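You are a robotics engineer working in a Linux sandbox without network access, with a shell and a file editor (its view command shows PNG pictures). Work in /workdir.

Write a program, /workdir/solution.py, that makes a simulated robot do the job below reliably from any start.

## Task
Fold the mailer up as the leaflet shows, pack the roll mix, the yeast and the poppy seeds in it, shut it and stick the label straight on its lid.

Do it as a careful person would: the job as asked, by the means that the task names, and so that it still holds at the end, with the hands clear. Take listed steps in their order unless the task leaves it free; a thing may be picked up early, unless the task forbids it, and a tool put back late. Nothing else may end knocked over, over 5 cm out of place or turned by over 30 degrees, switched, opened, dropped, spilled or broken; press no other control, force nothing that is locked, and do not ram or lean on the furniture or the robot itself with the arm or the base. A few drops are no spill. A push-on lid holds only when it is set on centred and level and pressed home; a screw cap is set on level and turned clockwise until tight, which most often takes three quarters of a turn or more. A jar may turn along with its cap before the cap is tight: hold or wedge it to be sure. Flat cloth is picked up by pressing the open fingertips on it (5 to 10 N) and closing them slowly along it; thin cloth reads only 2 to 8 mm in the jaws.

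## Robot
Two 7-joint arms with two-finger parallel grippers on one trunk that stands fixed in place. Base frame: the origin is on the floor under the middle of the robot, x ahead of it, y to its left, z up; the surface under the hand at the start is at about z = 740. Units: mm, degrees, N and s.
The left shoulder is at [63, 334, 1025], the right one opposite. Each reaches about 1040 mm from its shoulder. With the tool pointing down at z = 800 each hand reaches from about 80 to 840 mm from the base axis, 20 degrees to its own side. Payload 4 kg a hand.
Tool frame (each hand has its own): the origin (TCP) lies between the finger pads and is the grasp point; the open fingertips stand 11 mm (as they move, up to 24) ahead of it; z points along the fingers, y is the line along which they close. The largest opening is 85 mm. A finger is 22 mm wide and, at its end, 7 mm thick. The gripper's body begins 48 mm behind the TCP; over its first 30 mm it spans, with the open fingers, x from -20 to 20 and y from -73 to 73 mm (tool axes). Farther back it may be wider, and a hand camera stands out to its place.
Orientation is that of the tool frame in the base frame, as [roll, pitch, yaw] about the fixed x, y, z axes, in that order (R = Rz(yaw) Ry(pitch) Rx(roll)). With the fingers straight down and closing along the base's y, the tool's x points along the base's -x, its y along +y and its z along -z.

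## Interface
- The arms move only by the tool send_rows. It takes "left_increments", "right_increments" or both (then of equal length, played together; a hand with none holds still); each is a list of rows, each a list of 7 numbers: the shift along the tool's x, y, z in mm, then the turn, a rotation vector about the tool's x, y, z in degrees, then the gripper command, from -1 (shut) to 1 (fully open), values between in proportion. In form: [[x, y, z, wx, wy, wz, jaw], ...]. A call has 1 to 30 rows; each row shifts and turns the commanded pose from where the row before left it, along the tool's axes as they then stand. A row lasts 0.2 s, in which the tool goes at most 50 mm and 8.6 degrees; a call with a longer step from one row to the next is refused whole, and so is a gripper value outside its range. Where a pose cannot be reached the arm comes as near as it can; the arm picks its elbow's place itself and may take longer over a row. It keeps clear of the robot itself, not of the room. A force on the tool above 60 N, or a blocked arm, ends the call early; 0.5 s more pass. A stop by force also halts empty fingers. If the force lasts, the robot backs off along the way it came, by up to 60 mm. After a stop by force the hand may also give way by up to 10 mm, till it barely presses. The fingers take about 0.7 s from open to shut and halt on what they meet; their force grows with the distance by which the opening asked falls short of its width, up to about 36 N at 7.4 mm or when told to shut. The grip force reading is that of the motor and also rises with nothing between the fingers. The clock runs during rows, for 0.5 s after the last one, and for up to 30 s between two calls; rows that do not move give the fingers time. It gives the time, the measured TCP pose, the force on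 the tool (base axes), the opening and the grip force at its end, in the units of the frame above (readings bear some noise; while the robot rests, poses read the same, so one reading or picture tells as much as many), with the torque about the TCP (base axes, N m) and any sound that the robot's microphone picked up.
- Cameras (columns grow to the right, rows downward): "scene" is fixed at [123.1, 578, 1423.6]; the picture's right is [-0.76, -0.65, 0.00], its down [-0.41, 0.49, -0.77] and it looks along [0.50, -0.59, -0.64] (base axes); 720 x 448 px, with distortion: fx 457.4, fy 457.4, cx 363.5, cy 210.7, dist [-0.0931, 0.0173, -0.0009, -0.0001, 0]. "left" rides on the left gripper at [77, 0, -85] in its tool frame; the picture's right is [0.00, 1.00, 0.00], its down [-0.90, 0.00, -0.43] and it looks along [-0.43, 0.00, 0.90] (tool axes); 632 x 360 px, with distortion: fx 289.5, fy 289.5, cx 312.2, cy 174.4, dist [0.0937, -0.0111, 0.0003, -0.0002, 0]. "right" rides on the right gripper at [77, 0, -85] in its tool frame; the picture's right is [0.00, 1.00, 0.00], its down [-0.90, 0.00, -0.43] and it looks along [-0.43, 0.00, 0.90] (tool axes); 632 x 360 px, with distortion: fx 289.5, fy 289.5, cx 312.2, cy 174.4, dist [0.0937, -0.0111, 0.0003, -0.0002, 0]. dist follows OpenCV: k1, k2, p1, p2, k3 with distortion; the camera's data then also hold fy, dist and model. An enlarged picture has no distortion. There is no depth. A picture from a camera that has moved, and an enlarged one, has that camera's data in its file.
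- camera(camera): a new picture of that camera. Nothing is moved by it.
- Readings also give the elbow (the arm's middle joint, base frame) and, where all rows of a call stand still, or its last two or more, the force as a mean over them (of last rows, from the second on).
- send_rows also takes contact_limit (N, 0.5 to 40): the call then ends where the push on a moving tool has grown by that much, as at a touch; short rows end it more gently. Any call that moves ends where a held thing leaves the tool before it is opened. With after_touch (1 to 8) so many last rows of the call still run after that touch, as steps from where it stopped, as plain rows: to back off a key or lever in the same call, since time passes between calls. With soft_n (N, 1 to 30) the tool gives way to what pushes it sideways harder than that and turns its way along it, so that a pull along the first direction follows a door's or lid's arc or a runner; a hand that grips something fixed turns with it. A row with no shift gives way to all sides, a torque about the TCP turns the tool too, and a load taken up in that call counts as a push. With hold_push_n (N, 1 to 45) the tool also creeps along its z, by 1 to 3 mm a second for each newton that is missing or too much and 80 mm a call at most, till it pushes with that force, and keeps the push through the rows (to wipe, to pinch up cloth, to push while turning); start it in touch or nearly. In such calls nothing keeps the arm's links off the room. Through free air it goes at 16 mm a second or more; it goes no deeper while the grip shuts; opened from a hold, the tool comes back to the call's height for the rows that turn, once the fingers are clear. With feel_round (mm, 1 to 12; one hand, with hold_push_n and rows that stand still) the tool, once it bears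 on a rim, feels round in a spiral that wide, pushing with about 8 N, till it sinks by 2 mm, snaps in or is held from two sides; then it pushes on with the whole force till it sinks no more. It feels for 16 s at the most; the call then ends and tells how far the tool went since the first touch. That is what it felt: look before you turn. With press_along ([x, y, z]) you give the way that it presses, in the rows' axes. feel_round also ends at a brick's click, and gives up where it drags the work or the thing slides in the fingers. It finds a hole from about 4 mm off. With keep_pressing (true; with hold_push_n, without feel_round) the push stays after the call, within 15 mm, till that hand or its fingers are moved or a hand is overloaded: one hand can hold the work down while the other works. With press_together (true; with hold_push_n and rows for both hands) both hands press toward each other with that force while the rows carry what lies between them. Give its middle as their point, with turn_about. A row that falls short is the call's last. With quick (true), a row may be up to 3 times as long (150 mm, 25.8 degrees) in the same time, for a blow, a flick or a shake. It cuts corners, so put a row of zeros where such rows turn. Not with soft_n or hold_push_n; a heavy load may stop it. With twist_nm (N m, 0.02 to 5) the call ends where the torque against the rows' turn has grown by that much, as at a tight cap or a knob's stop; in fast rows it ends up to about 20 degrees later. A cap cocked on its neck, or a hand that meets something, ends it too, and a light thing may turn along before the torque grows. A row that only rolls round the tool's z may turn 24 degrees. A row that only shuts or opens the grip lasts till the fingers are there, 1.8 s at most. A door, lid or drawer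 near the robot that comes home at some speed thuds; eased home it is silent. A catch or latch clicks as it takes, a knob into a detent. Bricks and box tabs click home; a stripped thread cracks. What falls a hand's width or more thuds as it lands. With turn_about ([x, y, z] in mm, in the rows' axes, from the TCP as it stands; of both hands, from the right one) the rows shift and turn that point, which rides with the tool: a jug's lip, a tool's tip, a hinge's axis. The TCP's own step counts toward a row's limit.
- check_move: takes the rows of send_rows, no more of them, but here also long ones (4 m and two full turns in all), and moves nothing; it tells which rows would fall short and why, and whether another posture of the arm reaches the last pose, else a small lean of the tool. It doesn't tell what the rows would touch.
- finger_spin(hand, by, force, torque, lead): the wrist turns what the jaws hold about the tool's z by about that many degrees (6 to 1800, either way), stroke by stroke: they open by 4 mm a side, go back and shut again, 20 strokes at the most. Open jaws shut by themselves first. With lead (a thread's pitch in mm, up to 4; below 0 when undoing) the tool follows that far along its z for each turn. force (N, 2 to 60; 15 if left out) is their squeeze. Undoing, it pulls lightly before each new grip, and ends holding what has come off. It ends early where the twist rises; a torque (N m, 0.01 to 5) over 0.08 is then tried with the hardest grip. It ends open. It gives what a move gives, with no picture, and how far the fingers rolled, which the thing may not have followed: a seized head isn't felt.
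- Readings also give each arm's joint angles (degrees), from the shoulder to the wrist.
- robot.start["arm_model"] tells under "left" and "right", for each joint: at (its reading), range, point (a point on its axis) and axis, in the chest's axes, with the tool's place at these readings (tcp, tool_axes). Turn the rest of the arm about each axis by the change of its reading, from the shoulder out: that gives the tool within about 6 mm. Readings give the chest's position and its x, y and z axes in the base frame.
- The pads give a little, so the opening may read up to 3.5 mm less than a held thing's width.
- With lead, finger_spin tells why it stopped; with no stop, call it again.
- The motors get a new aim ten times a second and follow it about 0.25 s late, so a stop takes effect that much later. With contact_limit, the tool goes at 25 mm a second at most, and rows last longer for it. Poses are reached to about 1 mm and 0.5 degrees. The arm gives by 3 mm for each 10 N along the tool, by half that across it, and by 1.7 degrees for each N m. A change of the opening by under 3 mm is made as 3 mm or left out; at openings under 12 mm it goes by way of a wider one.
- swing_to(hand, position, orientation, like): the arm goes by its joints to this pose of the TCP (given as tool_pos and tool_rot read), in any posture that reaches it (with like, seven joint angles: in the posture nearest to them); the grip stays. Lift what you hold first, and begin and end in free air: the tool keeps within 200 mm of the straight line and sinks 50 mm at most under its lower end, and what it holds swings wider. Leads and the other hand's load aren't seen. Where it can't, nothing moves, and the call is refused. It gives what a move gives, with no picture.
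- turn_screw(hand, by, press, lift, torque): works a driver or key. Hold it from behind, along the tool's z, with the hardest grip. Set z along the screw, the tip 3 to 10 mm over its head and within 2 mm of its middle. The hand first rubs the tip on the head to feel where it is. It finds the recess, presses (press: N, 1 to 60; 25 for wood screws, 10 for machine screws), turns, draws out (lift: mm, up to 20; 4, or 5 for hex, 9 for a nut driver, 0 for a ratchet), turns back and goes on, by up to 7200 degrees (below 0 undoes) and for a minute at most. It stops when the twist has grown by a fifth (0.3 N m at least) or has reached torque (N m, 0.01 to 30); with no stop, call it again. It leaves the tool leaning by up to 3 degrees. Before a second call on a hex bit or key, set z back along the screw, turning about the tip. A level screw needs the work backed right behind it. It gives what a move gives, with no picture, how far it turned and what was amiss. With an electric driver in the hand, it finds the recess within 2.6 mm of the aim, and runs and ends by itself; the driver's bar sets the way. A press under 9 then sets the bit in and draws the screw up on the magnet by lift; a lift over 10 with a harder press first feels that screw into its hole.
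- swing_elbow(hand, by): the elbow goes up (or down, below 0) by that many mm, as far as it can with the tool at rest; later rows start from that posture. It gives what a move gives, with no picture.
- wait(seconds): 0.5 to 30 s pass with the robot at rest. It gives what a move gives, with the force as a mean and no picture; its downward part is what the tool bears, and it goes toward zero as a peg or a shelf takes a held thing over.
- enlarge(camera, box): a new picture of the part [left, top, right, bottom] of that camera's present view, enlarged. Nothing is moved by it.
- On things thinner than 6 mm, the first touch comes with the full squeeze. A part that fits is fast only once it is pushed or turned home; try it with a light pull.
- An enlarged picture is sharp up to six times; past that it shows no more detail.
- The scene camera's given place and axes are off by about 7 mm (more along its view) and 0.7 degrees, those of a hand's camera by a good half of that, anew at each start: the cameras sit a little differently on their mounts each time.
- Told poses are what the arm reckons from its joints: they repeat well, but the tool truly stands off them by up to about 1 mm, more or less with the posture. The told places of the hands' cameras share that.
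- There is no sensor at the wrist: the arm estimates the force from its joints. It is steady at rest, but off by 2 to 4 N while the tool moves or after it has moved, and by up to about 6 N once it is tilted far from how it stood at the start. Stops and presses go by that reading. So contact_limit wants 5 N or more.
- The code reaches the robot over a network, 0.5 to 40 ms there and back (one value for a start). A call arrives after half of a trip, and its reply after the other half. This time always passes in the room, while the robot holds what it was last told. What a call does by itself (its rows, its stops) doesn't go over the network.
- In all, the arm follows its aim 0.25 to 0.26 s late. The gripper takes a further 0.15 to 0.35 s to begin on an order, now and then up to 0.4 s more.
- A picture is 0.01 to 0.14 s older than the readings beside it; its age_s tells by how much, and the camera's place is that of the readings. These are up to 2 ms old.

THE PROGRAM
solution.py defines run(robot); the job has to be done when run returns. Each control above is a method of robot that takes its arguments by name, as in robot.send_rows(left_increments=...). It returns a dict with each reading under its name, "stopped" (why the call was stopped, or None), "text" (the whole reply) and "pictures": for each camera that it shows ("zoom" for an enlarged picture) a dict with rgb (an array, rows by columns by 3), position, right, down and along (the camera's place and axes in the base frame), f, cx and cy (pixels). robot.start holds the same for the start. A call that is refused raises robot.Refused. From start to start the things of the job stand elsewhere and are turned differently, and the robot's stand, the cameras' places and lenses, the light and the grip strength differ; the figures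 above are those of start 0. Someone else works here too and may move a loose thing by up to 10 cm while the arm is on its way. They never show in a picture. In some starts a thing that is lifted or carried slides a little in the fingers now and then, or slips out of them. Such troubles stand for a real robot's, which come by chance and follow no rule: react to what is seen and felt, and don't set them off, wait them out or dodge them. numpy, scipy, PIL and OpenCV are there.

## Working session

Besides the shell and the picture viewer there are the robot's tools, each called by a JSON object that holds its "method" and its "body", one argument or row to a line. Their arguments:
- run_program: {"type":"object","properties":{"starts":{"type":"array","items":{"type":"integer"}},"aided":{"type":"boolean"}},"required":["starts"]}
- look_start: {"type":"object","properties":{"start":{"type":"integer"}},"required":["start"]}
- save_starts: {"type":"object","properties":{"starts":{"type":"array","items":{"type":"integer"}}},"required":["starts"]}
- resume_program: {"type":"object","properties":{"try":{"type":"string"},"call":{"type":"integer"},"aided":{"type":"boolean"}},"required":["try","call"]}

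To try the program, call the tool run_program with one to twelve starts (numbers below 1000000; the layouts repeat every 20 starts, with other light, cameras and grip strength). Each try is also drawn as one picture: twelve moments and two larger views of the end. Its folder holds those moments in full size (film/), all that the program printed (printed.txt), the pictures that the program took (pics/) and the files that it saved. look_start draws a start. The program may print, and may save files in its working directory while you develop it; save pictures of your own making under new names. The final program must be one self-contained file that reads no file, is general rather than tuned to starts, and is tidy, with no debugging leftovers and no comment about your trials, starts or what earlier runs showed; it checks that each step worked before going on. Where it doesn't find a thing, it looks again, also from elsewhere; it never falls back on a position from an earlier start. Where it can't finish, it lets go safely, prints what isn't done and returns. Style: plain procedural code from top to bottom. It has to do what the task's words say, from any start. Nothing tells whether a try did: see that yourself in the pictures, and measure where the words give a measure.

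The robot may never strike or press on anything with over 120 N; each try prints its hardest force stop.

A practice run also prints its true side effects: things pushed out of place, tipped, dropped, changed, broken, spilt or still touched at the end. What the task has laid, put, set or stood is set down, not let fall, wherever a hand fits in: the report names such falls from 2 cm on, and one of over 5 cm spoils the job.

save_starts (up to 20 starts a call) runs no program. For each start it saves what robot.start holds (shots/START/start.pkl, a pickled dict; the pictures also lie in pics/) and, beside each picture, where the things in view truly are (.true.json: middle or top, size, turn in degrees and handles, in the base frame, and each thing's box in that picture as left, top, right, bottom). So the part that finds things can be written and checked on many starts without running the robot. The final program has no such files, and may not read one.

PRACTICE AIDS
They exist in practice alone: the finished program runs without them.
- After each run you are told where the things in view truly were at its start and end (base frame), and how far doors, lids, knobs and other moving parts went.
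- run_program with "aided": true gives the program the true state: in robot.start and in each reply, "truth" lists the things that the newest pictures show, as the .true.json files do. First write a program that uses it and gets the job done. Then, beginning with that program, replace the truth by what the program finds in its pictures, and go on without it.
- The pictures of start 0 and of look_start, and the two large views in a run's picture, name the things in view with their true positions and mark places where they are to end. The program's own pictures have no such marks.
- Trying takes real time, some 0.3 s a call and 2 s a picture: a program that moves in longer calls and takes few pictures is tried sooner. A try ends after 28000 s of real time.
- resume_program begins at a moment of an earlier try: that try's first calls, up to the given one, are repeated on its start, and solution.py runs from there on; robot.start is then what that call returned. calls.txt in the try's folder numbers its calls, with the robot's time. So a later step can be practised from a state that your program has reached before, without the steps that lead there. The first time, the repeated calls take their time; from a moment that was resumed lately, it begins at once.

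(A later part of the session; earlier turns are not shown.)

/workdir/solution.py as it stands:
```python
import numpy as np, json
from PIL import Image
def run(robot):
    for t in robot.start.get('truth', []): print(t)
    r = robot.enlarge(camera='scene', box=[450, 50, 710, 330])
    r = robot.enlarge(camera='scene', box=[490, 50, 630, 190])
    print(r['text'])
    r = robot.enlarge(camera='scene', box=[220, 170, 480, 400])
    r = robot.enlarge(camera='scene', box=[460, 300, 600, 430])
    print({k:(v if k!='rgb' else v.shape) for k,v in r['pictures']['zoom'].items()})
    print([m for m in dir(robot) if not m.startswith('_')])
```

{"method": "run_program", "body": {
  "starts": [3],
  "aided": true
}}

```text
start 3: the program ran to its end; ended at 0 s after 4 calls; force stops 0; side effects: none; picture: runs/002_start3/film.png
truly, at the start (base frame, mm): mailer middle [429.0, 58.0, 741.0], turned -78.0 degrees; roll mix middle [552.0, 302.0, 756.0], turned 164.0 degrees; mailer inside top [433.0, 59.0, 743.0], turned -78.0 degrees; yeast middle [526.0, 396.0, 750.0], turned -22.0 degrees; poppy seeds middle [552.0, 485.0, 750.0], turned -125.0 degrees; label middle [650.0, -226.0, 815.0], turned -122.0 degrees; mailer right front ear middle [369.0, -78.0, 741.0], turned to -0.0 degrees (shut 90.0, open 0.0); mailer front wall middle [343.0, 40.0, 741.0], turned to 0.0 degrees (shut 90.0, open 0.0); mailer right outer wall middle [455.0, -67.0, 741.0], turned to -0.0 degrees (shut 90.0, open 0.0); mailer left inner wall middle [391.0, 246.0, 741.0], turned to 0.0 degrees (shut 90.0, open 0.0); mailer right wall top middle [462.0, -99.0, 741.0], turned to 0.0 degrees (shut 90.0, open 0.0); mailer right inner wall middle [468.0, -130.0, 741.0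], turned to 0.0 degrees (shut 90.0, open 0.0); mailer left wall top middle [397.0, 214.0, 741.0], turned to 0.0 degrees (shut 90.0, open 0.0); mailer left back ear middle [490.0, 194.0, 741.0], turned to 0.0 degrees (shut 90.0, open 0.0); mailer right back ear middle [539.0, -43.0, 741.0], turned to 0.0 degrees (shut 90.0, open 0.0); mailer left lid wing middle [579.0, 200.0, 741.0], turned to 0.0 degrees (shut 90.0, open 0.0)
truly, at the end (base frame, mm): mailer middle [429.0, 58.0, 741.0], turned -78.0 degrees; roll mix middle [552.0, 302.0, 756.0], turned 164.0 degrees; mailer inside top [433.0, 59.0, 743.0], turned -78.0 degrees; yeast middle [526.0, 396.0, 750.0], turned -22.0 degrees; poppy seeds middle [552.0, 485.0, 750.0], turned -125.0 degrees; label middle [650.0, -226.0, 815.0], turned -122.0 degrees; mailer right front ear middle [369.0, -78.0, 741.0], turned to -0.0 degrees (shut 90.0, open 0.0); mailer front wall middle [343.0, 40.0, 741.0], turned to 0.0 degrees (shut 90.0, open 0.0); mailer right outer wall middle [455.0, -67.0, 741.0], turned to -0.0 degrees (shut 90.0, open 0.0); mailer left inner wall middle [391.0, 246.0, 741.0], turned to 0.0 degrees (shut 90.0, open 0.0); mailer right wall top middle [462.0, -99.0, 741.0], turned to 0.0 degrees (shut 90.0, open 0.0); mailer right inner wall middle [468.0, -130.0, 741.0], turned to 0.0 degrees (shut 90.0, open 0.0); mailer left wall top middle [397.0, 214.0, 741.0], turned to 0.0 degrees (shut 90.0, open 0.0); mailer left back ear middle [490.0, 194.0, 741.0], turned to 0.0 degrees (shut 90.0, open 0.0); mailer right back ear middle [539.0, -43.0, 741.0], turned to 0.0 degrees (shut 90.0, open 0.0); mailer left lid wing middle [579.0, 200.0, 741.0], turned to 0.0 degrees (shut 90.0, open 0.0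)
truly, parts that move: mailer right front ear turns from 90 (shut) to 0 (open) degrees: -0 at the start, -0 to -0 on the way, -0 at the end; mailer front wall turns from 90 (shut) to 0 (open) degrees: 0 at the start, 0 to 0 on the way, 0 at the end; mailer right outer wall turns from 90 (shut) to 0 (open) degrees: -0 at the start, -0 to -0 on the way, -0 at the end; mailer left inner wall turns from 90 (shut) to 0 (open) degrees: 0 at the start, 0 to 0 on the way, 0 at the end; mailer right wall top turns from 90 (shut) to 0 (open) degrees: 0 at the start, 0 to 0 on the way, 0 at the end; mailer right inner wall turns from 90 (shut) to 0 (open) degrees: 0 at the start, 0 to 0 on the way, 0 at the end; mailer left wall top turns from 90 (shut) to 0 (open) degrees: 0 at the start, 0 to 0 on the way, 0 at the end; mailer left back ear turns from 90 (shut) to 0 (open) degrees: 0 at the start, 0 to 0 on the way, 0 at the end
{'name': 'label', 'centre': [650.0, -226.0, 815.0], 'size': [95.0, 95.0, 0.0], 'yaw': -122.0, 'tilt': 0, 'foot_top_z': [814.0, 816.0]}
{'name': 'mailer right front ear', 'centre': [369.0, -78.0, 741.0], 'handles': [[377.0, -98.0, 741.0]], 'moves': 'turns', 'axis': [-0.98, -0.2, 0.0], 'pivot': [362.0, -53.0, 741.0], 'now': -0.0, 'shut_open': [90.0, 0.0]}
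{'name': 'mailer front wall', 'centre': [343.0, 40.0, 741.0], 'moves': 'turns', 'axis': [-0.2, 0.98, 0.0], 'pivot': [372.0, 46.0, 741.0], 'now': 0.0, 'shut_open': [90.0, 0.0]}
{'name': 'mailer right outer wall', 'centre': [455.0, -67.0, 741.0], 'moves': 'turns', 'axis': [-0.98, -0.2, 0.0], 'pivot': [449.0, -38.0, 741.0], 'now': -0.0, 'shut_open': [90.0, 0.0]}
{'name': 'mailer left inner wall', 'centre': [391.0, 246.0, 741.0], 'handles': [[386.0, 266.0, 741.0]], 'moves': 'turns', 'axis': [0.98, 0.2, 0.0], 'pivot': [396.0, 218.0, 741.0], 'now': 0.0, 'shut_open': [90.0, 0.0]}
{'name': 'mailer right wall top', 'centre': [462.0, -99.0, 741.0], 'moves': 'turns', 'axis': [-0.98, -0.2, 0.0], 'pivot': [461.0, -95.0, 741.0], 'now': 0.0, 'shut_open': [90.0, 0.0]}
{'name': 'mailer right inner wall', 'centre': [468.0, -130.0, 741.0], 'handles': [[472.0, -150.0, 741.0]], 'moves': 'turns', 'axis': [-0.98, -0.2, 0.0], 'pivot': [462.0, -102.0, 741.0], 'now': 0.0, 'shut_open': [90.0, 0.0]}
{'name': 'mailer left wall top', 'centre': [397.0, 214.0, 741.0], 'moves': 'turns', 'axis': [0.98, 0.2, 0.0], 'pivot': [398.0, 211.0, 741.0], 'now': 0.0, 'shut_open': [90.0, 0.0]}
{'name': 'mailer left back ear', 'centre': [490.0, 194.0, 741.0], 'handles': [[482.0, 214.0, 741.0]], 'moves': 'turns', 'axis': [0.98, 0.2, 0.0], 'pivot': [497.0, 169.0, 741.0], 'now': 0.0, 'shut_open': [90.0, 0.0]}
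{'name': 'mailer right back ear', 'centre': [539.0, -43.0, 741.0], 'handles': [[539.0, -64.0, 741.0]], 'moves': 'turns', 'axis': [-0.98, -0.2, 0.0], 'pivot': [535.0, -17.0, 741.0], 'now': 0.0, 'shut_open': [90.0, 0.0]}
{'name': 'mailer left lid wing', 'centre': [579.0, 200.0, 741.0], 'handles': [[588.0, 221.0, 741.0]], 'moves': 'turns', 'axis': [0.98, 0.2, 0.0], 'pivot': [581.0, 178.0, 741.0], 'now': 0.0, 'shut_open': [90.0, 0.0]}
3.11 times; it has an f, cx and cy of its own
{'position': array([ 307. , -552.7, 1527.4]), 'right': array([ 0.9503, -0.3114,  0.    ]), 'down': array([-0.2193, -0.6691, -0.71  ]), 'along': array([ 0.2211,  0.6747, -0.7042]), 'f': 1802.1, 'cx': -201.1, 'cy': -295.2, 'age_s': 0.107, 'rgb': (450, 720, 3)}
['Refused', 'start']
```

```bash
cd /workdir; ls -R runs/002_start3; cat runs/002_start3/calls.txt; python3 -c "
from PIL import Image
import glob
fs=sorted(glob.glob('runs/002_start3/pics/*zoom*.png'));print(fs)
W=Image.new('RGB',(1440,900))
for i,f in enumerate(fs): W.paste(Image.open(f),(720*(i%2),450*(i//2)))
W.save('/tmp/a.png')"
```

```text
runs/002_start3:
calls.txt
film
film.png
pics
printed.txt
solution.py

runs/002_start3/film:
00_0s.png
01_0s.png
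02_0s.png
03_0s.png
04_0s.png
05_0s.png
06_0s.png
07_0s.png
08_0s.png
09_0s.png
10_0s.png
11_0s.png

runs/002_start3/pics:
000_left.json
000_left.png
000_right.json
000_right.png
000_scene.json
000_scene.png
001_zoom.json
001_zoom.png
002_zoom.json
002_zoom.png
003_zoom.json
003_zoom.png
004_zoom.json
004_zoom.png
1 0.1 s enlarge
2 0.1 s enlarge
3 0.1 s enlarge
4 0.1 s enlarge
['runs/002_start3/pics/001_zoom.png', 'runs/002_start3/pics/002_zoom.png', 'runs/002_start3/pics/003_zoom.png', 'runs/002_start3/pics/004_zoom.png']
```

View /tmp/a.png

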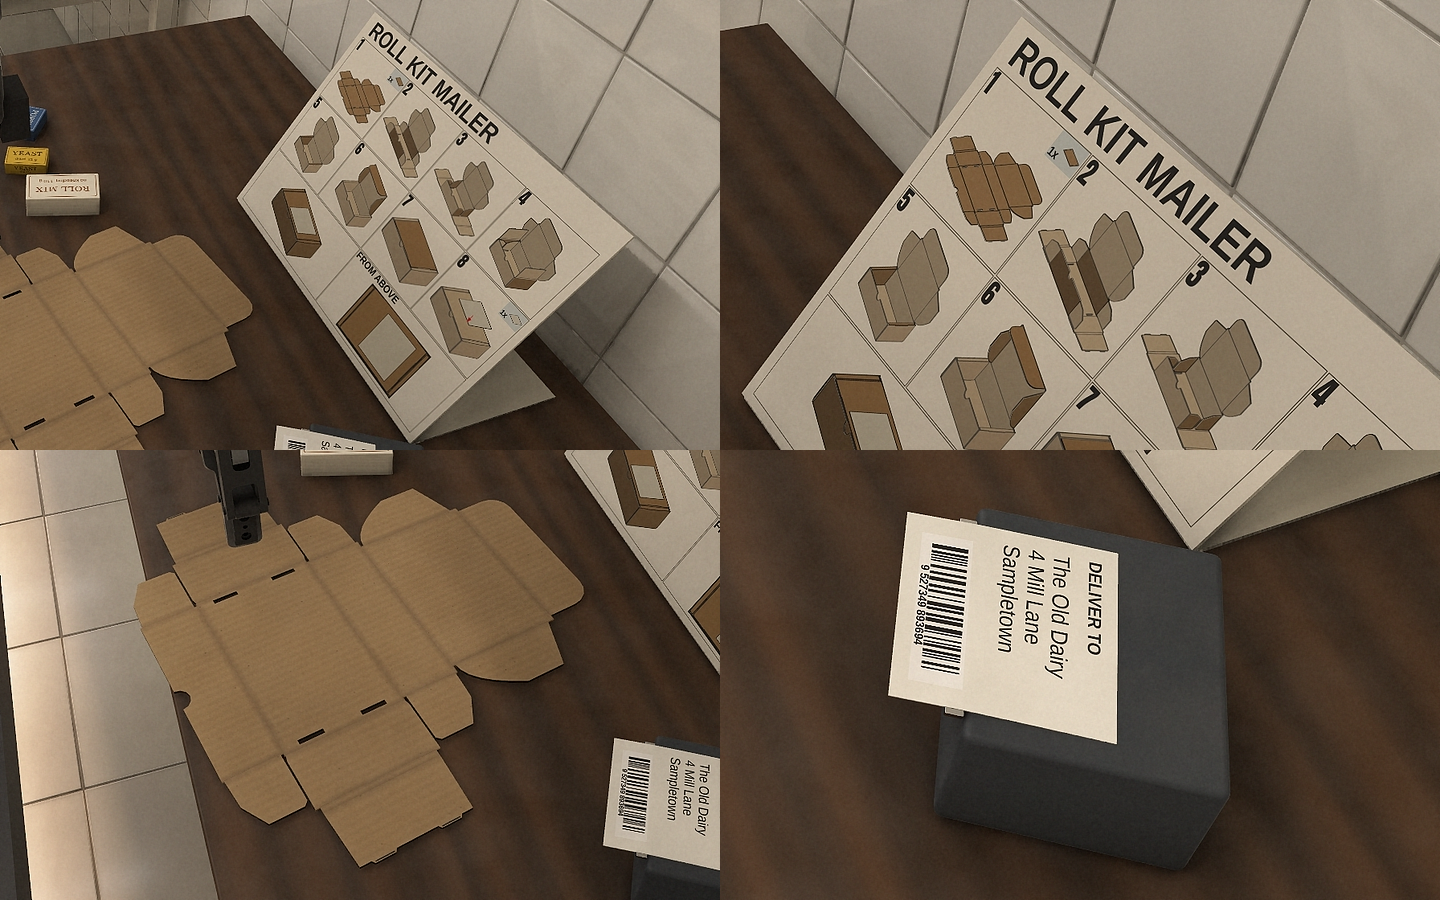

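```bash
mkdir -p /workdir/dev; cd /workdir/dev; cat > lib0.py <<'EOF'
import numpy as np, json, time
import cv2
from PIL import Image
from scipy.spatial.transform import Rotation as Rot

def rot(axis, deg):
    a = np.array(axis, float)
    return Rot.from_rotvec(a / np.linalg.norm(a) * np.radians(deg)).as_matrix()
DOWN = np.diag([-1., 1., -1.])
X, Y, Z = np.eye(3)
S = {}
def note(r):
    S['last'] = r
    return r
def meas(h):
    r = S['last']
    return np.array(r[h + '_tool_pos'], float), Rot.from_euler('xyz', r[h + '_tool_rot'], degrees=True).as_matrix()
def init(robot):
    S['robot'] = robot; S['last'] = robot.start
    for h in ('left', 'right'):
        S[h] = meas(h); S[h + 'jaw'] = robot.start[h + '_gripper_width'] / 42.5 - 1
        S[h + 'jaw'] = float(np.clip(S[h + 'jaw'], -1, 1))
def steps(a, b, mm, deg):
    rv = Rot.from_matrix(a[1].T @ b[1]).as_rotvec()
    n = int(max(1, np.ceil(np.linalg.norm(b[0] - a[0]) / mm - 1e-6), np.ceil(np.degrees(np.linalg.norm(rv)) / deg - 1e-6)))
    return [(a[0] + (b[0] - a[0]) * k / n, a[1] @ Rot.from_rotvec(rv * k / n).as_matrix()) for k in range(1, n + 1)]
def rows_of(a, poses, jaw):
    rows = []
    for b in poses:
        rows.append([*map(float, a[1].T @ (b[0] - a[0])), *map(float, Rot.from_matrix(a[1].T @ b[1]).as_rotvec(degrees=True)), float(jaw)])
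        a = b
    return rows
def go(h, p=None, R=None, jaw=None, mm=45, deg=8, **kw):
    a = S[h]
    b = (a[0] if p is None else np.array(p, float), a[1] if R is None else R)
    if jaw is not None: S[h + 'jaw'] = jaw / 42.5 - 1
    rows = rows_of(a, steps(a, b, mm, deg), S[h + 'jaw'])
    for i in range(0, len(rows), 30):
        r = note(S['robot'].send_rows(**{h + '_increments': rows[i:i + 30]}, **kw))
        if r['stopped']:
            print('stopped', r['stopped']); S[h] = meas(h); return r
    S[h] = b
    return r
EOF
cat > e1.py <<'EOF'
def run(robot):
    init(robot)
    r = go('left', [400, 450, 1050])
    print(r['text']); print(r.keys(), r['pictures'].keys())
    r = go('right', [560, 60, 1000], rot(Y, -25) @ DOWN)
    print(r['text'])
    r = robot.camera(camera='right'); print(r['text'], r.keys())
    for b in ([160, 0, 470, 180], [160, 90, 470, 270],[160, 180, 470, 360]):
        robot.enlarge(camera='right', box=b)
    r = go('right', [400, 60, 1100], rot(Z, 12) @ rot(Y, 25.5) @ DOWN)
    print(r['text'])
    r = robot.camera(camera='right')
    for b in ([100, 0, 316, 135], [316, 0, 532, 135],[100, 120, 316, 255], [316, 120, 532, 255]):
        robot.enlarge(camera='right', box=b)
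EOF
cat lib0.py e1.py > ../solution.py
```

```text
(no output)
```

{"method": "run_program", "body": {
  "starts": [3]
}}

```text
start 3: the program ran to its end; ended at 5 s after 12 calls; force stops 0; side effects: none; picture: runs/003_start3/film.png
truly, at the start (base frame, mm): mailer middle [429.0, 58.0, 741.0], turned -78.0 degrees; roll mix middle [552.0, 302.0, 756.0], turned 164.0 degrees; mailer inside top [433.0, 59.0, 743.0], turned -78.0 degrees; yeast middle [526.0, 396.0, 750.0], turned -22.0 degrees; poppy seeds middle [552.0, 485.0, 750.0], turned -125.0 degrees; label middle [650.0, -226.0, 815.0], turned -122.0 degrees; mailer right front ear middle [369.0, -78.0, 741.0], turned to -0.0 degrees (shut 90.0, open 0.0); mailer front wall middle [343.0, 40.0, 741.0], turned to 0.0 degrees (shut 90.0, open 0.0); mailer right outer wall middle [455.0, -67.0, 741.0], turned to -0.0 degrees (shut 90.0, open 0.0); mailer left inner wall middle [391.0, 246.0, 741.0], turned to 0.0 degrees (shut 90.0, open 0.0); mailer right wall top middle [462.0, -99.0, 741.0], turned to 0.0 degrees (shut 90.0, open 0.0); mailer right inner wall middle [468.0, -130.0, 741.0], turned to 0.0 degrees (shut 90.0, open 0.0); mailer left wall top middle [397.0, 214.0, 741.0], turned to 0.0 degrees (shut 90.0, open 0.0); mailer left back ear middle [490.0, 194.0, 741.0], turned to 0.0 degrees (shut 90.0, open 0.0); mailer right back ear middle [539.0, -43.0, 741.0], turned to 0.0 degrees (shut 90.0, open 0.0); mailer left lid wing middle [579.0, 200.0, 741.0], turned to 0.0 degrees (shut 90.0, open 0.0)
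truly, at the end (base frame, mm): mailer middle [429.0, 58.0, 741.0], turned -78.0 degrees; roll mix middle [552.0, 302.0, 756.0], turned 164.0 degrees; mailer inside top [433.0, 59.0, 743.0], turned -78.0 degrees; yeast middle [526.0, 396.0, 750.0], turned -22.0 degrees; poppy seeds middle [552.0, 485.0, 750.0], turned -125.0 degrees; label middle [650.0, -226.0, 815.0], turned -122.0 degrees; mailer front wall middle [343.0, 40.0, 741.0], turned to 0.0 degrees (shut 90.0, open 0.0); mailer back wall middle [516.0, 76.0, 741.0], turned to -0.0 degrees (shut 90.0, open 0.0); mailer left inner wall middle [391.0, 246.0, 741.0], turned to 0.0 degrees (shut 90.0, open 0.0); mailer left outer wall middle [404.0, 183.0, 741.0], turned to -0.0 degrees (shut 90.0, open 0.0); mailer right outer wall middle [455.0, -67.0, 741.0], turned to -0.0 degrees (shut 90.0, open 0.0); mailer left front ear middle [320.0, 159.0, 741.0], turned to -0.0 degrees (shut 90.0, open 0.0); mailer right front ear middle [369.0, -78.0, 741.0], turned to -0.0 degrees (shut 90.0, open 0.0); mailer left back ear middle [490.0, 194.0, 741.0], turned to 0.0 degrees (shut 90.0, open 0.0); mailer left wall top middle [397.0, 214.0, 741.0], turned to 0.0 degrees (shut 90.0, open 0.0); mailer right back ear middle [539.0, -43.0, 741.0], turned to 0.0 degrees (shut 90.0, open 0.0)
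truly, parts that move: mailer right front ear turns from 90 (shut) to 0 (open) degrees: -0 at the start, -0 to -0 on the way, -0 at the end; mailer front wall turns from 90 (shut) to 0 (open) degrees: 0 at the start, 0 to 0 on the way, 0 at the end; mailer right outer wall turns from 90 (shut) to 0 (open) degrees: -0 at the start, -0 to -0 on the way, -0 at the end; mailer left inner wall turns from 90 (shut) to 0 (open) degrees: 0 at the start, 0 to 0 on the way, 0 at the end; mailer right wall top turns from 90 (shut) to 0 (open) degrees: 0 at the start, 0 to 0 on the way, 0 at the end; mailer right inner wall turns from 90 (shut) to 0 (open) degrees: 0 at the start, 0 to 0 on the way, 0 at the end; mailer left wall top turns from 90 (shut) to 0 (open) degrees: 0 at the start, 0 to 0 on the way, 0 at the end; mailer left back ear turns from 90 (shut) to 0 (open) degrees: 0 at the start, 0 to 0 on the way, 0 at the end
02]
right_gripper_width: 85.1
right_grip_force: 0.0
right_joint angles: [38.4, 17.4, -6.5, 84.7, 2.1, 78.1, 135.2]
right_elbow: [161.0, -256.9, 1427.0]
left joints allow a turn about the tool's z of: [330.0, -80.0]
chest position: [-0.2, -0.1, 1024.7]
chest axes: [[1.0, 0.0, 0.0], [0.0, 1.0, 0.0], [0.0, 0.0, 1.0]]
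dict_keys(['stopped', 'text', 'time', 'left_tool_pos', 'left_tool_rot', 'left_wrist_force', 'left_ft_torque', 'left_gripper_width', 'left_grip_force', 'left_joint angles', 'left_elbow', 'right_tool_pos', 'right_tool_rot', 'right_wrist_force', 'right_ft_torque', 'right_gripper_width', 'right_grip_force', 'right_joint angles', 'right_elbow', "left joints allow a turn about the tool's z of", 'chest position', 'chest axes', 'pictures']) dict_keys([])
time: 2.8
left_tool_pos: [400.2, 449.8, 1050.3]
left_tool_rot: [-180.0, 0.0, -179.9]
left_wrist_force: [2.6, -1.6, 0.9]
left_ft_torque: [0.25, 0.33, 0.03]
left_gripper_width: 85.1
left_grip_force: 0.1
left_joint angles: [28.5, 10.4, 57.7, 98.7, -9.1, 75.8, -149.0]
left_elbow: [136.0, 299.0, 1437.9]
right_tool_pos: [559.6, 60.0, 998.9]
right_tool_rot: [-180.0, 24.7, 179.9]
right_wrist_force: [-0.2, -0.5, -1.1]
right_ft_torque: [0.14, 0.09, 0.1]
right_gripper_width: 85.1
right_grip_force: 0.0
right_joint angles: [46.6, 34.3, 0.5, 72.7, 20.7, 57.2, 124.7]
right_elbow: [227.0, -160.8, 1372.0]
right joints allow a turn about the tool's z of: [350.0, -60.0]
chest position: [-0.2, -0.1, 1024.7]
chest axes: [[1.0, 0.0, 0.0], [0.0, 1.0, 0.0], [0.0, 0.0, 1.0]]
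taken dict_keys(['stopped', 'text', 'taken', 'pictures'])
time: 5.3
left_tool_pos: [400.2, 449.8, 1050.2]
left_tool_rot: [-180.0, 0.0, -179.9]
left_wrist_force: [2.7, -1.0, 0.2]
left_ft_torque: [0.19, 0.33, -0.02]
left_gripper_width: 85.1
left_grip_force: 0.2
left_joint angles: [28.5, 10.5, 57.7, 98.7, -9.1, 75.8, -149.0]
left_elbow: [135.9, 298.1, 1438.0]
right_tool_pos: [415.0, 58.5, 1092.3]
right_tool_rot: [179.3, -19.0, -169.5]
right_wrist_force: [1.2, 0.0, 0.4]
right_ft_torque: [0.0, 0.31, 0.28]
right_gripper_width: 85.1
right_grip_force: 0.0
right_joint angles: [41.0, 45.6, -1.5, 32.4, -10.6, 117.6, 144.5]
right_elbow: [289.8, -137.0, 1319.1]
right hand out of reach, approached as far as the arm can: row 7 (row 7: joint 6 at its end (1 is at the shoulder); short by 17.0 mm and 7.0 degrees)
right joints allow a turn about the tool's z of: [320.0, -30.0]
chest position: [-0.2, -0.1, 1024.7]
chest axes: [[1.0, 0.0, 0.0], [0.0, 1.0, 0.0], [0.0, 0.0, 1.0]]
```

```bash
cd /workdir; cat > dev/mont.py <<'EOF'
import sys,glob
from PIL import Image, ImageDraw
# usage: mont.py cols width files...
cols=int(sys.argv[1]); w=int(sys.argv[2]); fs=sys.argv[3:]
ims=[Image.open(f).convert('RGB') for f in fs]
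ims=[i.resize((w,int(i.height*w/i.width)),Image.LANCZOS) for i in ims]
h=max(i.height for i in ims)
W=Image.new('RGB',(w*cols,h*((len(ims)+cols-1)//cols)))
for k,i in enumerate(ims):
    ImageDraw.Draw(i).text((3,3),fs[k].split('/')[-1][:-4],fill=(255,0,0))
    W.paste(i,(w*(k%cols),h*(k//cols)))
W.save('/tmp/a.png')
EOF
ls runs/003_start3/pics/*.png; python3 dev/mont.py 2 720 runs/003_start3/pics/00[3456]*.png
```

```text
runs/003_start3/pics/000_left.png
runs/003_start3/pics/000_right.png
runs/003_start3/pics/000_scene.png
runs/003_start3/pics/003_right.png
runs/003_start3/pics/004_zoom.png
runs/003_start3/pics/005_zoom.png
runs/003_start3/pics/006_zoom.png
runs/003_start3/pics/009_right.png
runs/003_start3/pics/010_zoom.png
runs/003_start3/pics/011_zoom.png
runs/003_start3/pics/012_zoom.png
runs/003_start3/pics/013_zoom.png
```

View /tmp/a.png

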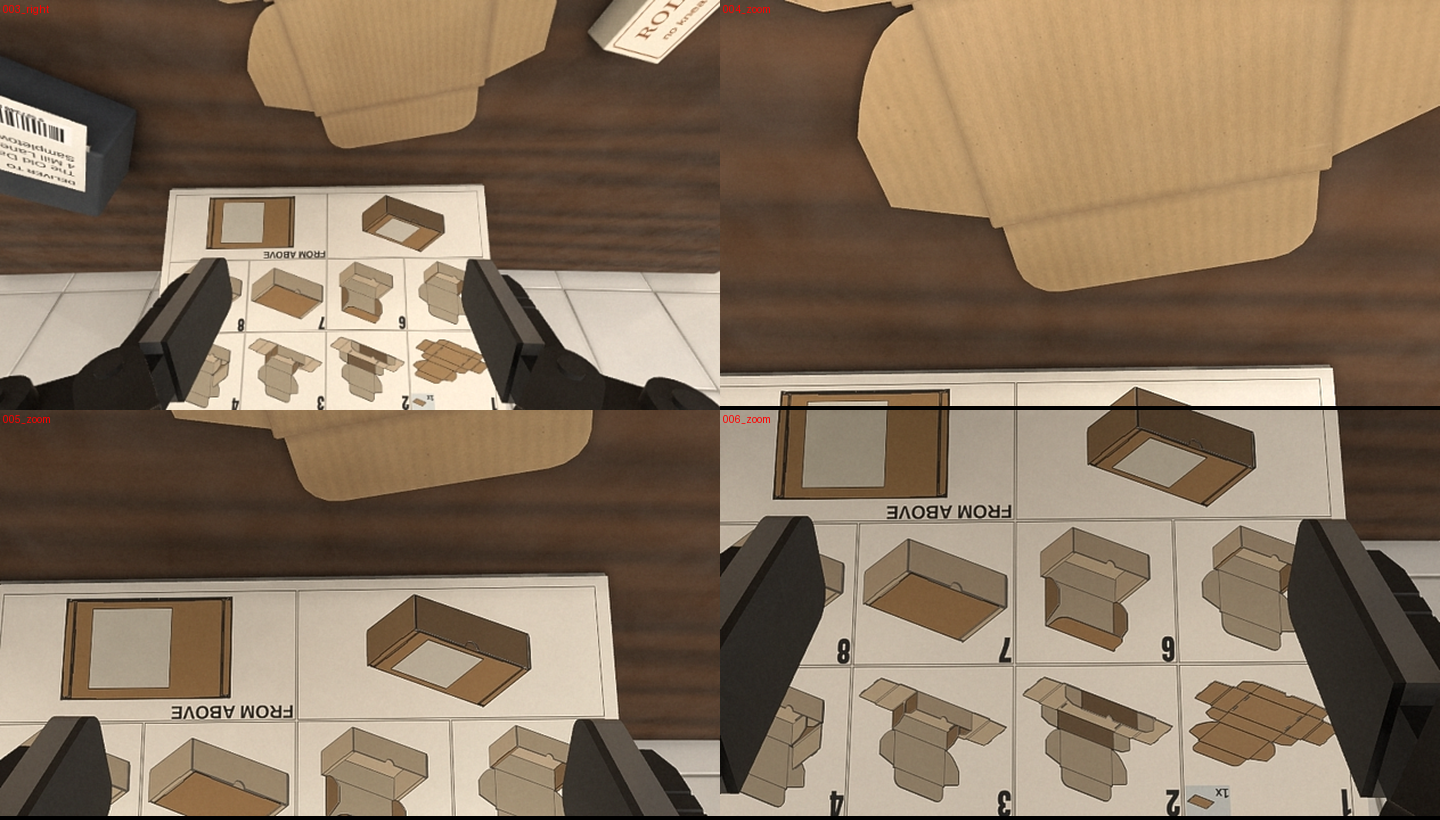

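```bash
cd /workdir/dev; cat > e1.py <<'EOF'
def run(robot):
    init(robot)
    r = go('left', [400, 450, 1050])
    r = go('right', [590, 60, 1040], rot(Y, -52) @ DOWN)
    r = robot.camera(camera='right')
    for b in ([170, 0, 330, 100], [310, 0, 470, 100],[170, 80, 330, 180], [310, 80, 470, 180], [170, 160, 330, 260], [310, 160, 470, 260]):
        robot.enlarge(camera='right', box=b)
    for c in ([430,-40],[400,170],[590,100]):
        r = go('right', [c[0], c[1], 900], rot(Z, 12) @ DOWN)
        for b in ([130, 0, 316, 116], [316, 0, 502, 116],[130, 100, 316, 216], [316, 100, 502, 216],[0, 0, 632, 360]):
            robot.enlarge(camera='right', box=b)
EOF
cat lib0.py e1.py > ../solution.py
```

```text
(no output)
```

{"method": "run_program", "body": {
  "starts": [3]
}}

```text
start 3: the program ran to its end; ended at 10 s after 27 calls; force stops 0; side effects: none; picture: runs/004_start3/film.png
truly, at the start (base frame, mm): mailer middle [429.0, 58.0, 741.0], turned -78.0 degrees; roll mix middle [552.0, 302.0, 756.0], turned 164.0 degrees; mailer inside top [433.0, 59.0, 743.0], turned -78.0 degrees; yeast middle [526.0, 396.0, 750.0], turned -22.0 degrees; poppy seeds middle [552.0, 485.0, 750.0], turned -125.0 degrees; label middle [650.0, -226.0, 815.0], turned -122.0 degrees; mailer right front ear middle [369.0, -78.0, 741.0], turned to -0.0 degrees (shut 90.0, open 0.0); mailer front wall middle [343.0, 40.0, 741.0], turned to 0.0 degrees (shut 90.0, open 0.0); mailer right outer wall middle [455.0, -67.0, 741.0], turned to -0.0 degrees (shut 90.0, open 0.0); mailer left inner wall middle [391.0, 246.0, 741.0], turned to 0.0 degrees (shut 90.0, open 0.0); mailer right wall top middle [462.0, -99.0, 741.0], turned to 0.0 degrees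 (shut 90.0, open 0.0); mailer right inner wall middle [468.0, -130.0, 741.0], turned to 0.0 degrees (shut 90.0, open 0.0); mailer left wall top middle [397.0, 214.0, 741.0], turned to 0.0 degrees (shut 90.0, open 0.0); mailer left back ear middle [490.0, 194.0, 741.0], turned to 0.0 degrees (shut 90.0, open 0.0); mailer right back ear middle [539.0, -43.0, 741.0], turned to 0.0 degrees (shut 90.0, open 0.0); mailer left lid wing middle [579.0, 200.0, 741.0], turned to 0.0 degrees (shut 90.0, open 0.0)
truly, at the end (base frame, mm): mailer middle [429.0, 58.0, 741.0], turned -78.0 degrees; roll mix middle [552.0, 302.0, 756.0], turned 164.0 degrees; mailer inside top [433.0, 59.0, 743.0], turned -78.0 degrees; yeast middle [526.0, 396.0, 750.0], turned -22.0 degrees; poppy seeds middle [552.0, 485.0, 750.0], turned -125.0 degrees; label middle [650.0, -226.0, 815.0], turned -122.0 degrees; mailer lid middle [600.0, 93.0, 741.0], turned to -0.0 degrees (shut 90.0, open 0.0); mailer back wall middle [516.0, 76.0, 741.0], turned to -0.0 degrees (shut 90.0, open 0.0); mailer tuck flap middle [681.0, 110.0, 741.0], turned to -0.0 degrees (shut 90.0, open 0.0); mailer left lid wing middle [579.0, 200.0, 741.0], turned to 0.0 degrees (shut 90.0, open 0.0); mailer right lid wing middle [623.0, -13.0, 741.0], turned to 0.0 degrees (shut 90.0, open 0.0); mailer left back ear middle [490.0, 194.0, 741.0], turned to 0.0 degrees (shut 90.0, open 0.0); mailer right back ear middle [539.0, -43.0, 741.0], turned to 0.0 degrees (shut 90.0, open 0.0); mailer left outer wall middle [404.0, 183.0, 741.0], turned to -0.0 degrees (shut 90.0, open 0.0); mailer right outer wall middle [455.0, -67.0, 741.0], turned to -0.0 degrees (shut 90.0, open 0.0); mailer left wall top middle [397.0, 214.0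, 741.0], turned to 0.0 degrees (shut 90.0, open 0.0)
truly, parts that move: mailer right front ear turns from 90 (shut) to 0 (open) degrees: -0 at the start, -0 to -0 on the way, -0 at the end; mailer front wall turns from 90 (shut) to 0 (open) degrees: 0 at the start, 0 to 0 on the way, 0 at the end; mailer right outer wall turns from 90 (shut) to 0 (open) degrees: -0 at the start, -0 to -0 on the way, -0 at the end; mailer left inner wall turns from 90 (shut) to 0 (open) degrees: 0 at the start, 0 to 0 on the way, 0 at the end; mailer right wall top turns from 90 (shut) to 0 (open) degrees: 0 at the start, 0 to 0 on the way, 0 at the end; mailer right inner wall turns from 90 (shut) to 0 (open) degrees: 0 at the start, 0 to 0 on the way, 0 at the end; mailer left wall top turns from 90 (shut) to 0 (open) degrees: 0 at the start, 0 to 0 on the way, 0 at the end; mailer left back ear turns from 90 (shut) to 0 (open) degrees: 0 at the start, 0 to 0 on the way, 0 at the end
```

```bash
cd /workdir; ls runs/004_start3/pics/*.png | xargs -n1 basename | tr '\n' ' '; python3 -c "
from PIL import Image
import glob
fs=sorted(glob.glob('runs/004_start3/pics/*zoom*.png'))[:6]
W=Image.new('RGB',(1440,1350))
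for i,f in enumerate(fs): W.paste(Image.open(f),(720*(i%2),450*(i//2)))
W.rotate(180).save('/tmp/a.png')"
```

```text
000_left.png 000_right.png 000_scene.png 003_right.png 004_zoom.png 005_zoom.png 006_zoom.png 007_zoom.png 008_zoom.png 009_zoom.png 012_zoom.png 013_zoom.png 014_zoom.png 015_zoom.png 016_zoom.png 018_zoom.png 019_zoom.png 020_zoom.png 021_zoom.png 022_zoom.png 024_zoom.png 025_zoom.png 026_zoom.png 027_zoom.png 028_zoom.png 
```

View /tmp/a.png

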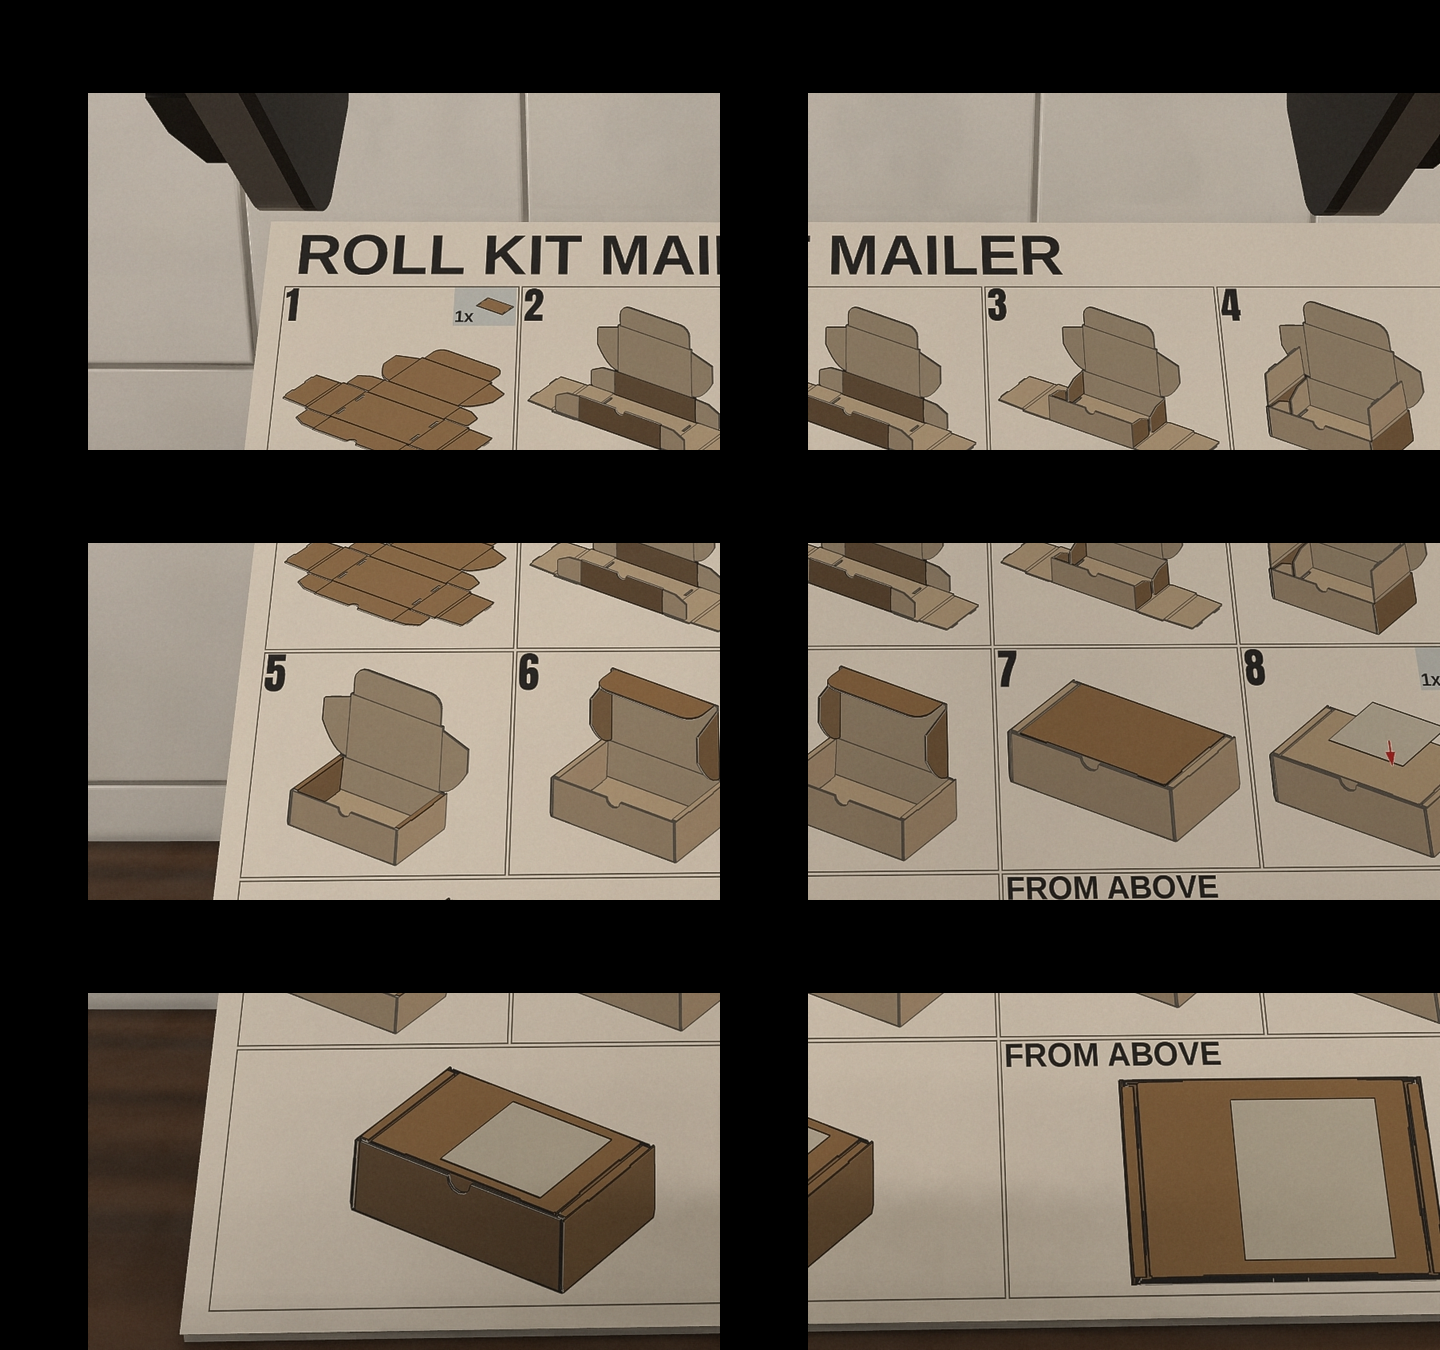

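```bash
cd /workdir; cat > dev/geo.py <<'EOF'
import json,numpy as np,cv2
from PIL import Image
# all parts in mailer frame from truth, averaged across starts
from collections import defaultdict
acc=defaultdict(list)
for s in range(20):
    T={}
    for c in ['scene','left','right']:
        for t in json.load(open(f'shots/{s}/pics/000_{c}.true.json'))['things']: T[t['name']]=t
    m=T['mailer'];a=np.radians(m['yaw']);R=np.array([[np.cos(a),-np.sin(a),0],[np.sin(a),np.cos(a),0],[0,0,1]])
    for n,t in T.items():
        if n.startswith('mailer '):
            for k in('centre','pivot','handles','top'):
                if k in t: acc[n,k].append(R.T@(np.array(t[k]).reshape(-1)[:3]-m['centre']))
            if 'axis' in t: acc[n,'axis'].append(R.T@np.array(t['axis']))
names=sorted({n for n,k in acc})
for n in names: print(n,{k:np.round(np.mean(v,0),1)[:2].tolist() for (nn,k),v in acc.items() if nn==n})
def load(f):
    p=json.load(open(f[:-4]+'.json'));p['rgb']=np.array(Image.open(f).convert('RGB'));return p
a=np.radians(-78.2);R=np.array([[np.cos(a),-np.sin(a),0],[np.sin(a),np.cos(a),0],[0,0,1]])
k=3
u,v=np.meshgrid(np.arange(-240,240,1/k),np.arange(300,-140,-1/k))
P=np.stack([u,v,0*u+1.5],-1)@R.T+[429,58,741]
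out=np.zeros(u.shape+(3,),np.uint8)
for i in [16,22,28,12,13,14,15,18,19,20,21,24,25,26,27]:
    p=load(f'runs/004_start3/pics/{i:03d}_zoom.png')
    d=P-p['position'];z=d@p['along']
    x=(d@p['right']/z*p['f']+p['cx']).astype('f4');y=(d@p['down']/z*p['f']+p['cy']).astype('f4')
    im=cv2.remap(p['rgb'],x,y,cv2.INTER_LINEAR)
    ok=(x>0)&(y>0)&(x<p['rgb'].shape[1]-1)&(y<p['rgb'].shape[0]-1)
    if i in(16,22,28): ok&=y<205
    out[ok]=im[ok]
for g in range(-240,240,20):
    cv2.line(out,((g+240)*k,0),((g+240)*k,12),(0,255,0));cv2.putText(out,str(g),((g+240)*k-12,25),0,.35,(0,255,0))
for g in range(-140,300,20):
    cv2.line(out,(0,(300-g)*k),(12,(300-g)*k),(0,255,0));cv2.putText(out,str(g),(14,(300-g)*k+4),0,.35,(0,255,0))
Image.fromarray(out).save('/tmp/a.png')
EOF
python3 dev/geo.py
```

```text
mailer back wall {'centre': [-0.0, 88.2], 'pivot': [-0.1, 59.0], 'axis': [1.0, -0.0]}
mailer front wall {'centre': [0.1, -87.8], 'pivot': [0.0, -58.8], 'axis': [-1.0, -0.0]}
mailer inside {'top': [-0.1, 4.0]}
mailer left back ear {'centre': [-121.4, 86.6], 'pivot': [-95.1, 88.6], 'handles': [-142.1, 82.7], 'axis': [-0.0, 1.0]}
mailer left front ear {'centre': [-121.1, -86.2], 'pivot': [-94.9, -88.3], 'handles': [-142.2, -82.5], 'axis': [0.0, 1.0]}
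mailer left inner wall {'centre': [-191.8, -0.1], 'pivot': [-163.2, -0.2], 'handles': [-212.6, -0.4], 'axis': [-0.0, 1.0]}
mailer left lid wing {'centre': [-108.6, 175.9], 'pivot': [-87.2, 173.0], 'handles': [-128.0, 188.4], 'axis': [0.0, 1.0]}
mailer left outer wall {'centre': [-127.6, 0.1], 'pivot': [-98.1, -0.1], 'axis': [-0.0, 1.0]}
mailer left wall top {'centre': [-160.0, -0.0], 'pivot': [-156.4, 0.1], 'axis': [-0.0, 1.0]}
mailer lid {'centre': [-0.1, 174.4], 'pivot': [-0.1, 117.0], 'axis': [1.0, -0.0]}
mailer right back ear {'centre': [121.0, 86.7], 'pivot': [94.9, 88.7], 'handles': [141.9, 82.7], 'axis': [-0.0, -1.0]}
mailer right front ear {'centre': [121.0, -86.6], 'pivot': [95.0, -88.6], 'handles': [142.1, -82.6], 'axis': [-0.0, -1.0]}
mailer right inner wall {'centre': [191.6, 0.0], 'pivot': [163.2, 0.1], 'handles': [212.5, 0.2], 'axis': [-0.0, -1.0]}
mailer right lid wing {'centre': [108.3, 175.7], 'pivot': [87.0, 172.9], 'handles': [128.1, 188.0], 'axis': [-0.0, -1.0]}
mailer right outer wall {'centre': [127.5, -0.0], 'pivot': [98.4, 0.1], 'axis': [-0.0, -1.0]}
mailer right wall top {'centre': [160.0, 0.1], 'pivot': [156.4, 0.0], 'axis': [-0.0, -1.0]}
mailer tuck flap {'centre': [-0.3, 257.4], 'pivot': [-0.3, 231.7], 'handles': [-0.2, 274.9], 'axis': [1.0, -0.0]}
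```

View /tmp/a.png

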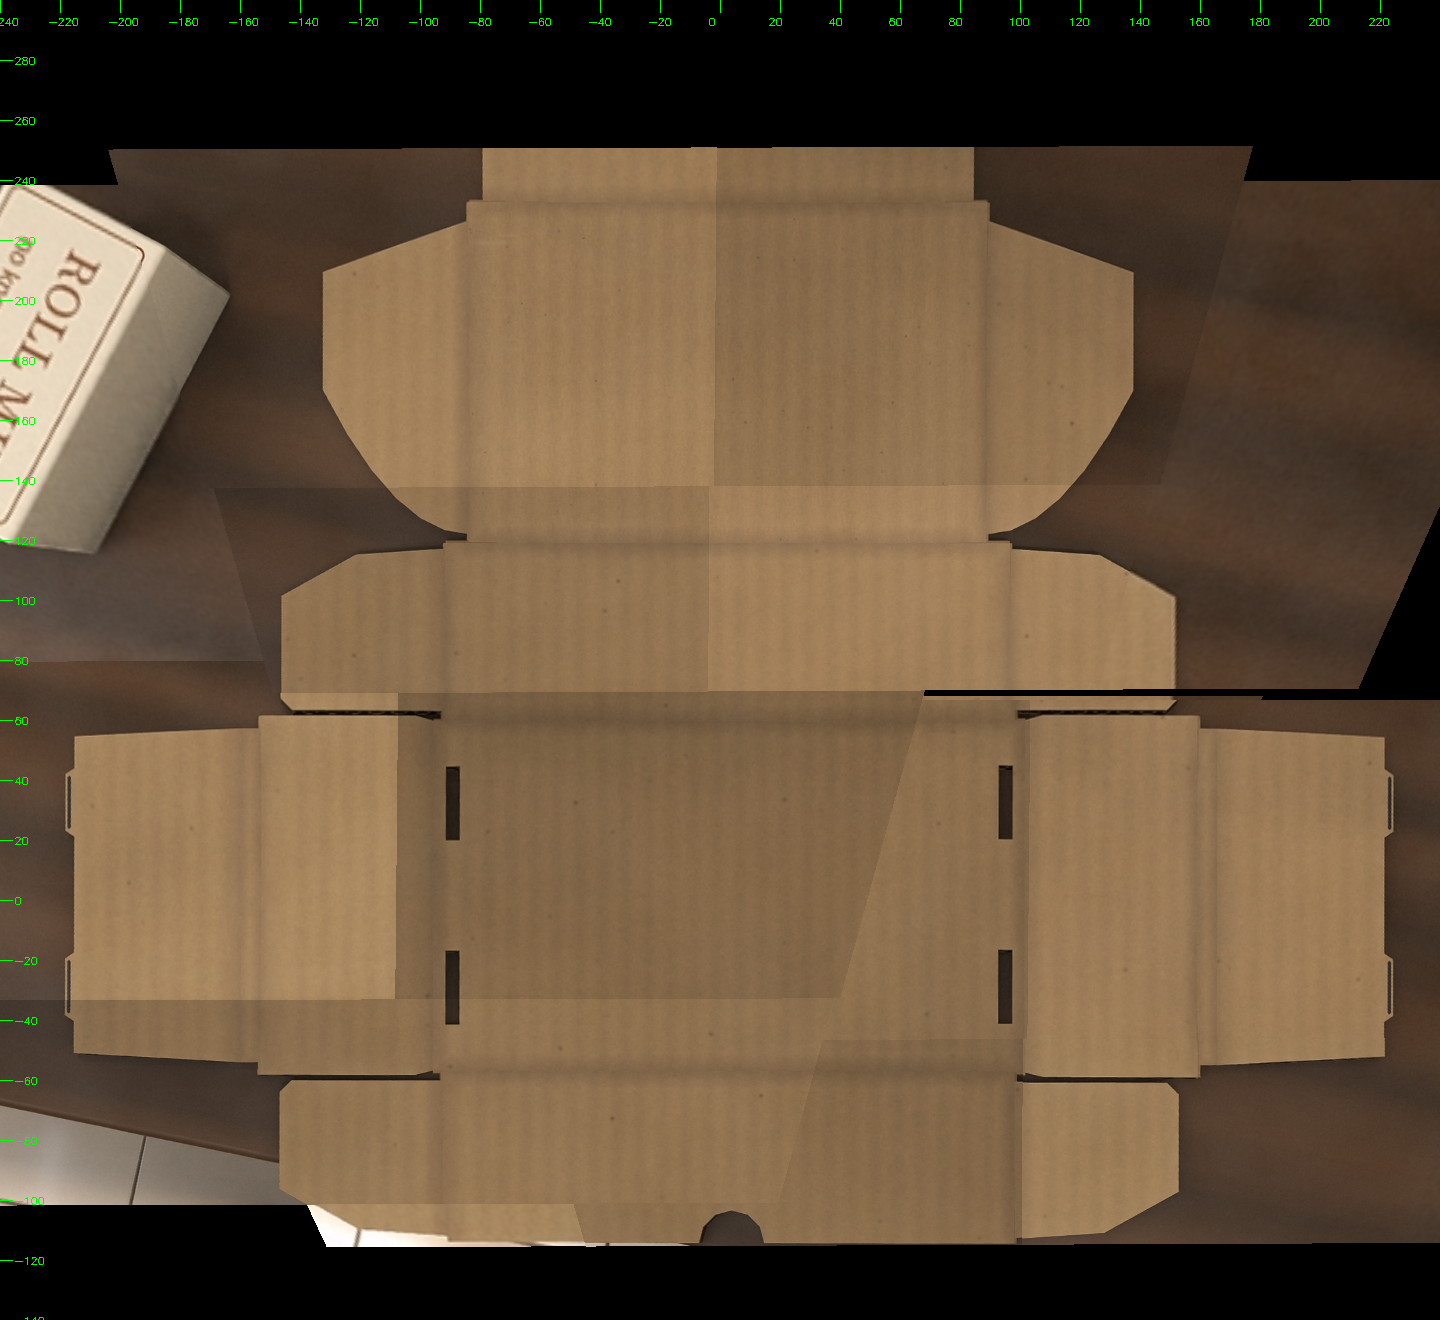

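```bash
cd /workdir/dev; python3 -c "import matplotlib" ; pip list 2>/dev/null | head -20; cat > e1.py <<'EOF'
def run(robot):
    init(robot)
    # left hand looks along -y, horizontally, at the right hand
    Rl = rot(X, -64.5) @ rot(Z, -90) @ DOWN
    go('right', [450, -120, 1000], rot(Z, 0) @ DOWN)
    r = go('left', [450, 230, 1090], Rl)
    print(r['text'])
    def shot():
        r = robot.enlarge(camera='left', box=[120, 0, 500, 240])
        p = r['pictures']['zoom']; tp, tR = meas('right')
        print(json.dumps([tp.tolist(), tR.tolist()]))
    shot()
    r = go('right', R=rot(Z, 90) @ DOWN); shot()
    r = go('right', jaw=0); print(r['time'], r['right_gripper_width'], r['right_grip_force']); shot()
    r = go('right', jaw=30); print(r['time'], r['right_gripper_width'], r['right_grip_force']); shot()
EOF
cat lib0.py e1.py > ../solution.py
```

```text
Traceback (most recent call last):
  File "<string>", line 1, in <module>
    import matplotlib
ModuleNotFoundError: No module named 'matplotlib'
```

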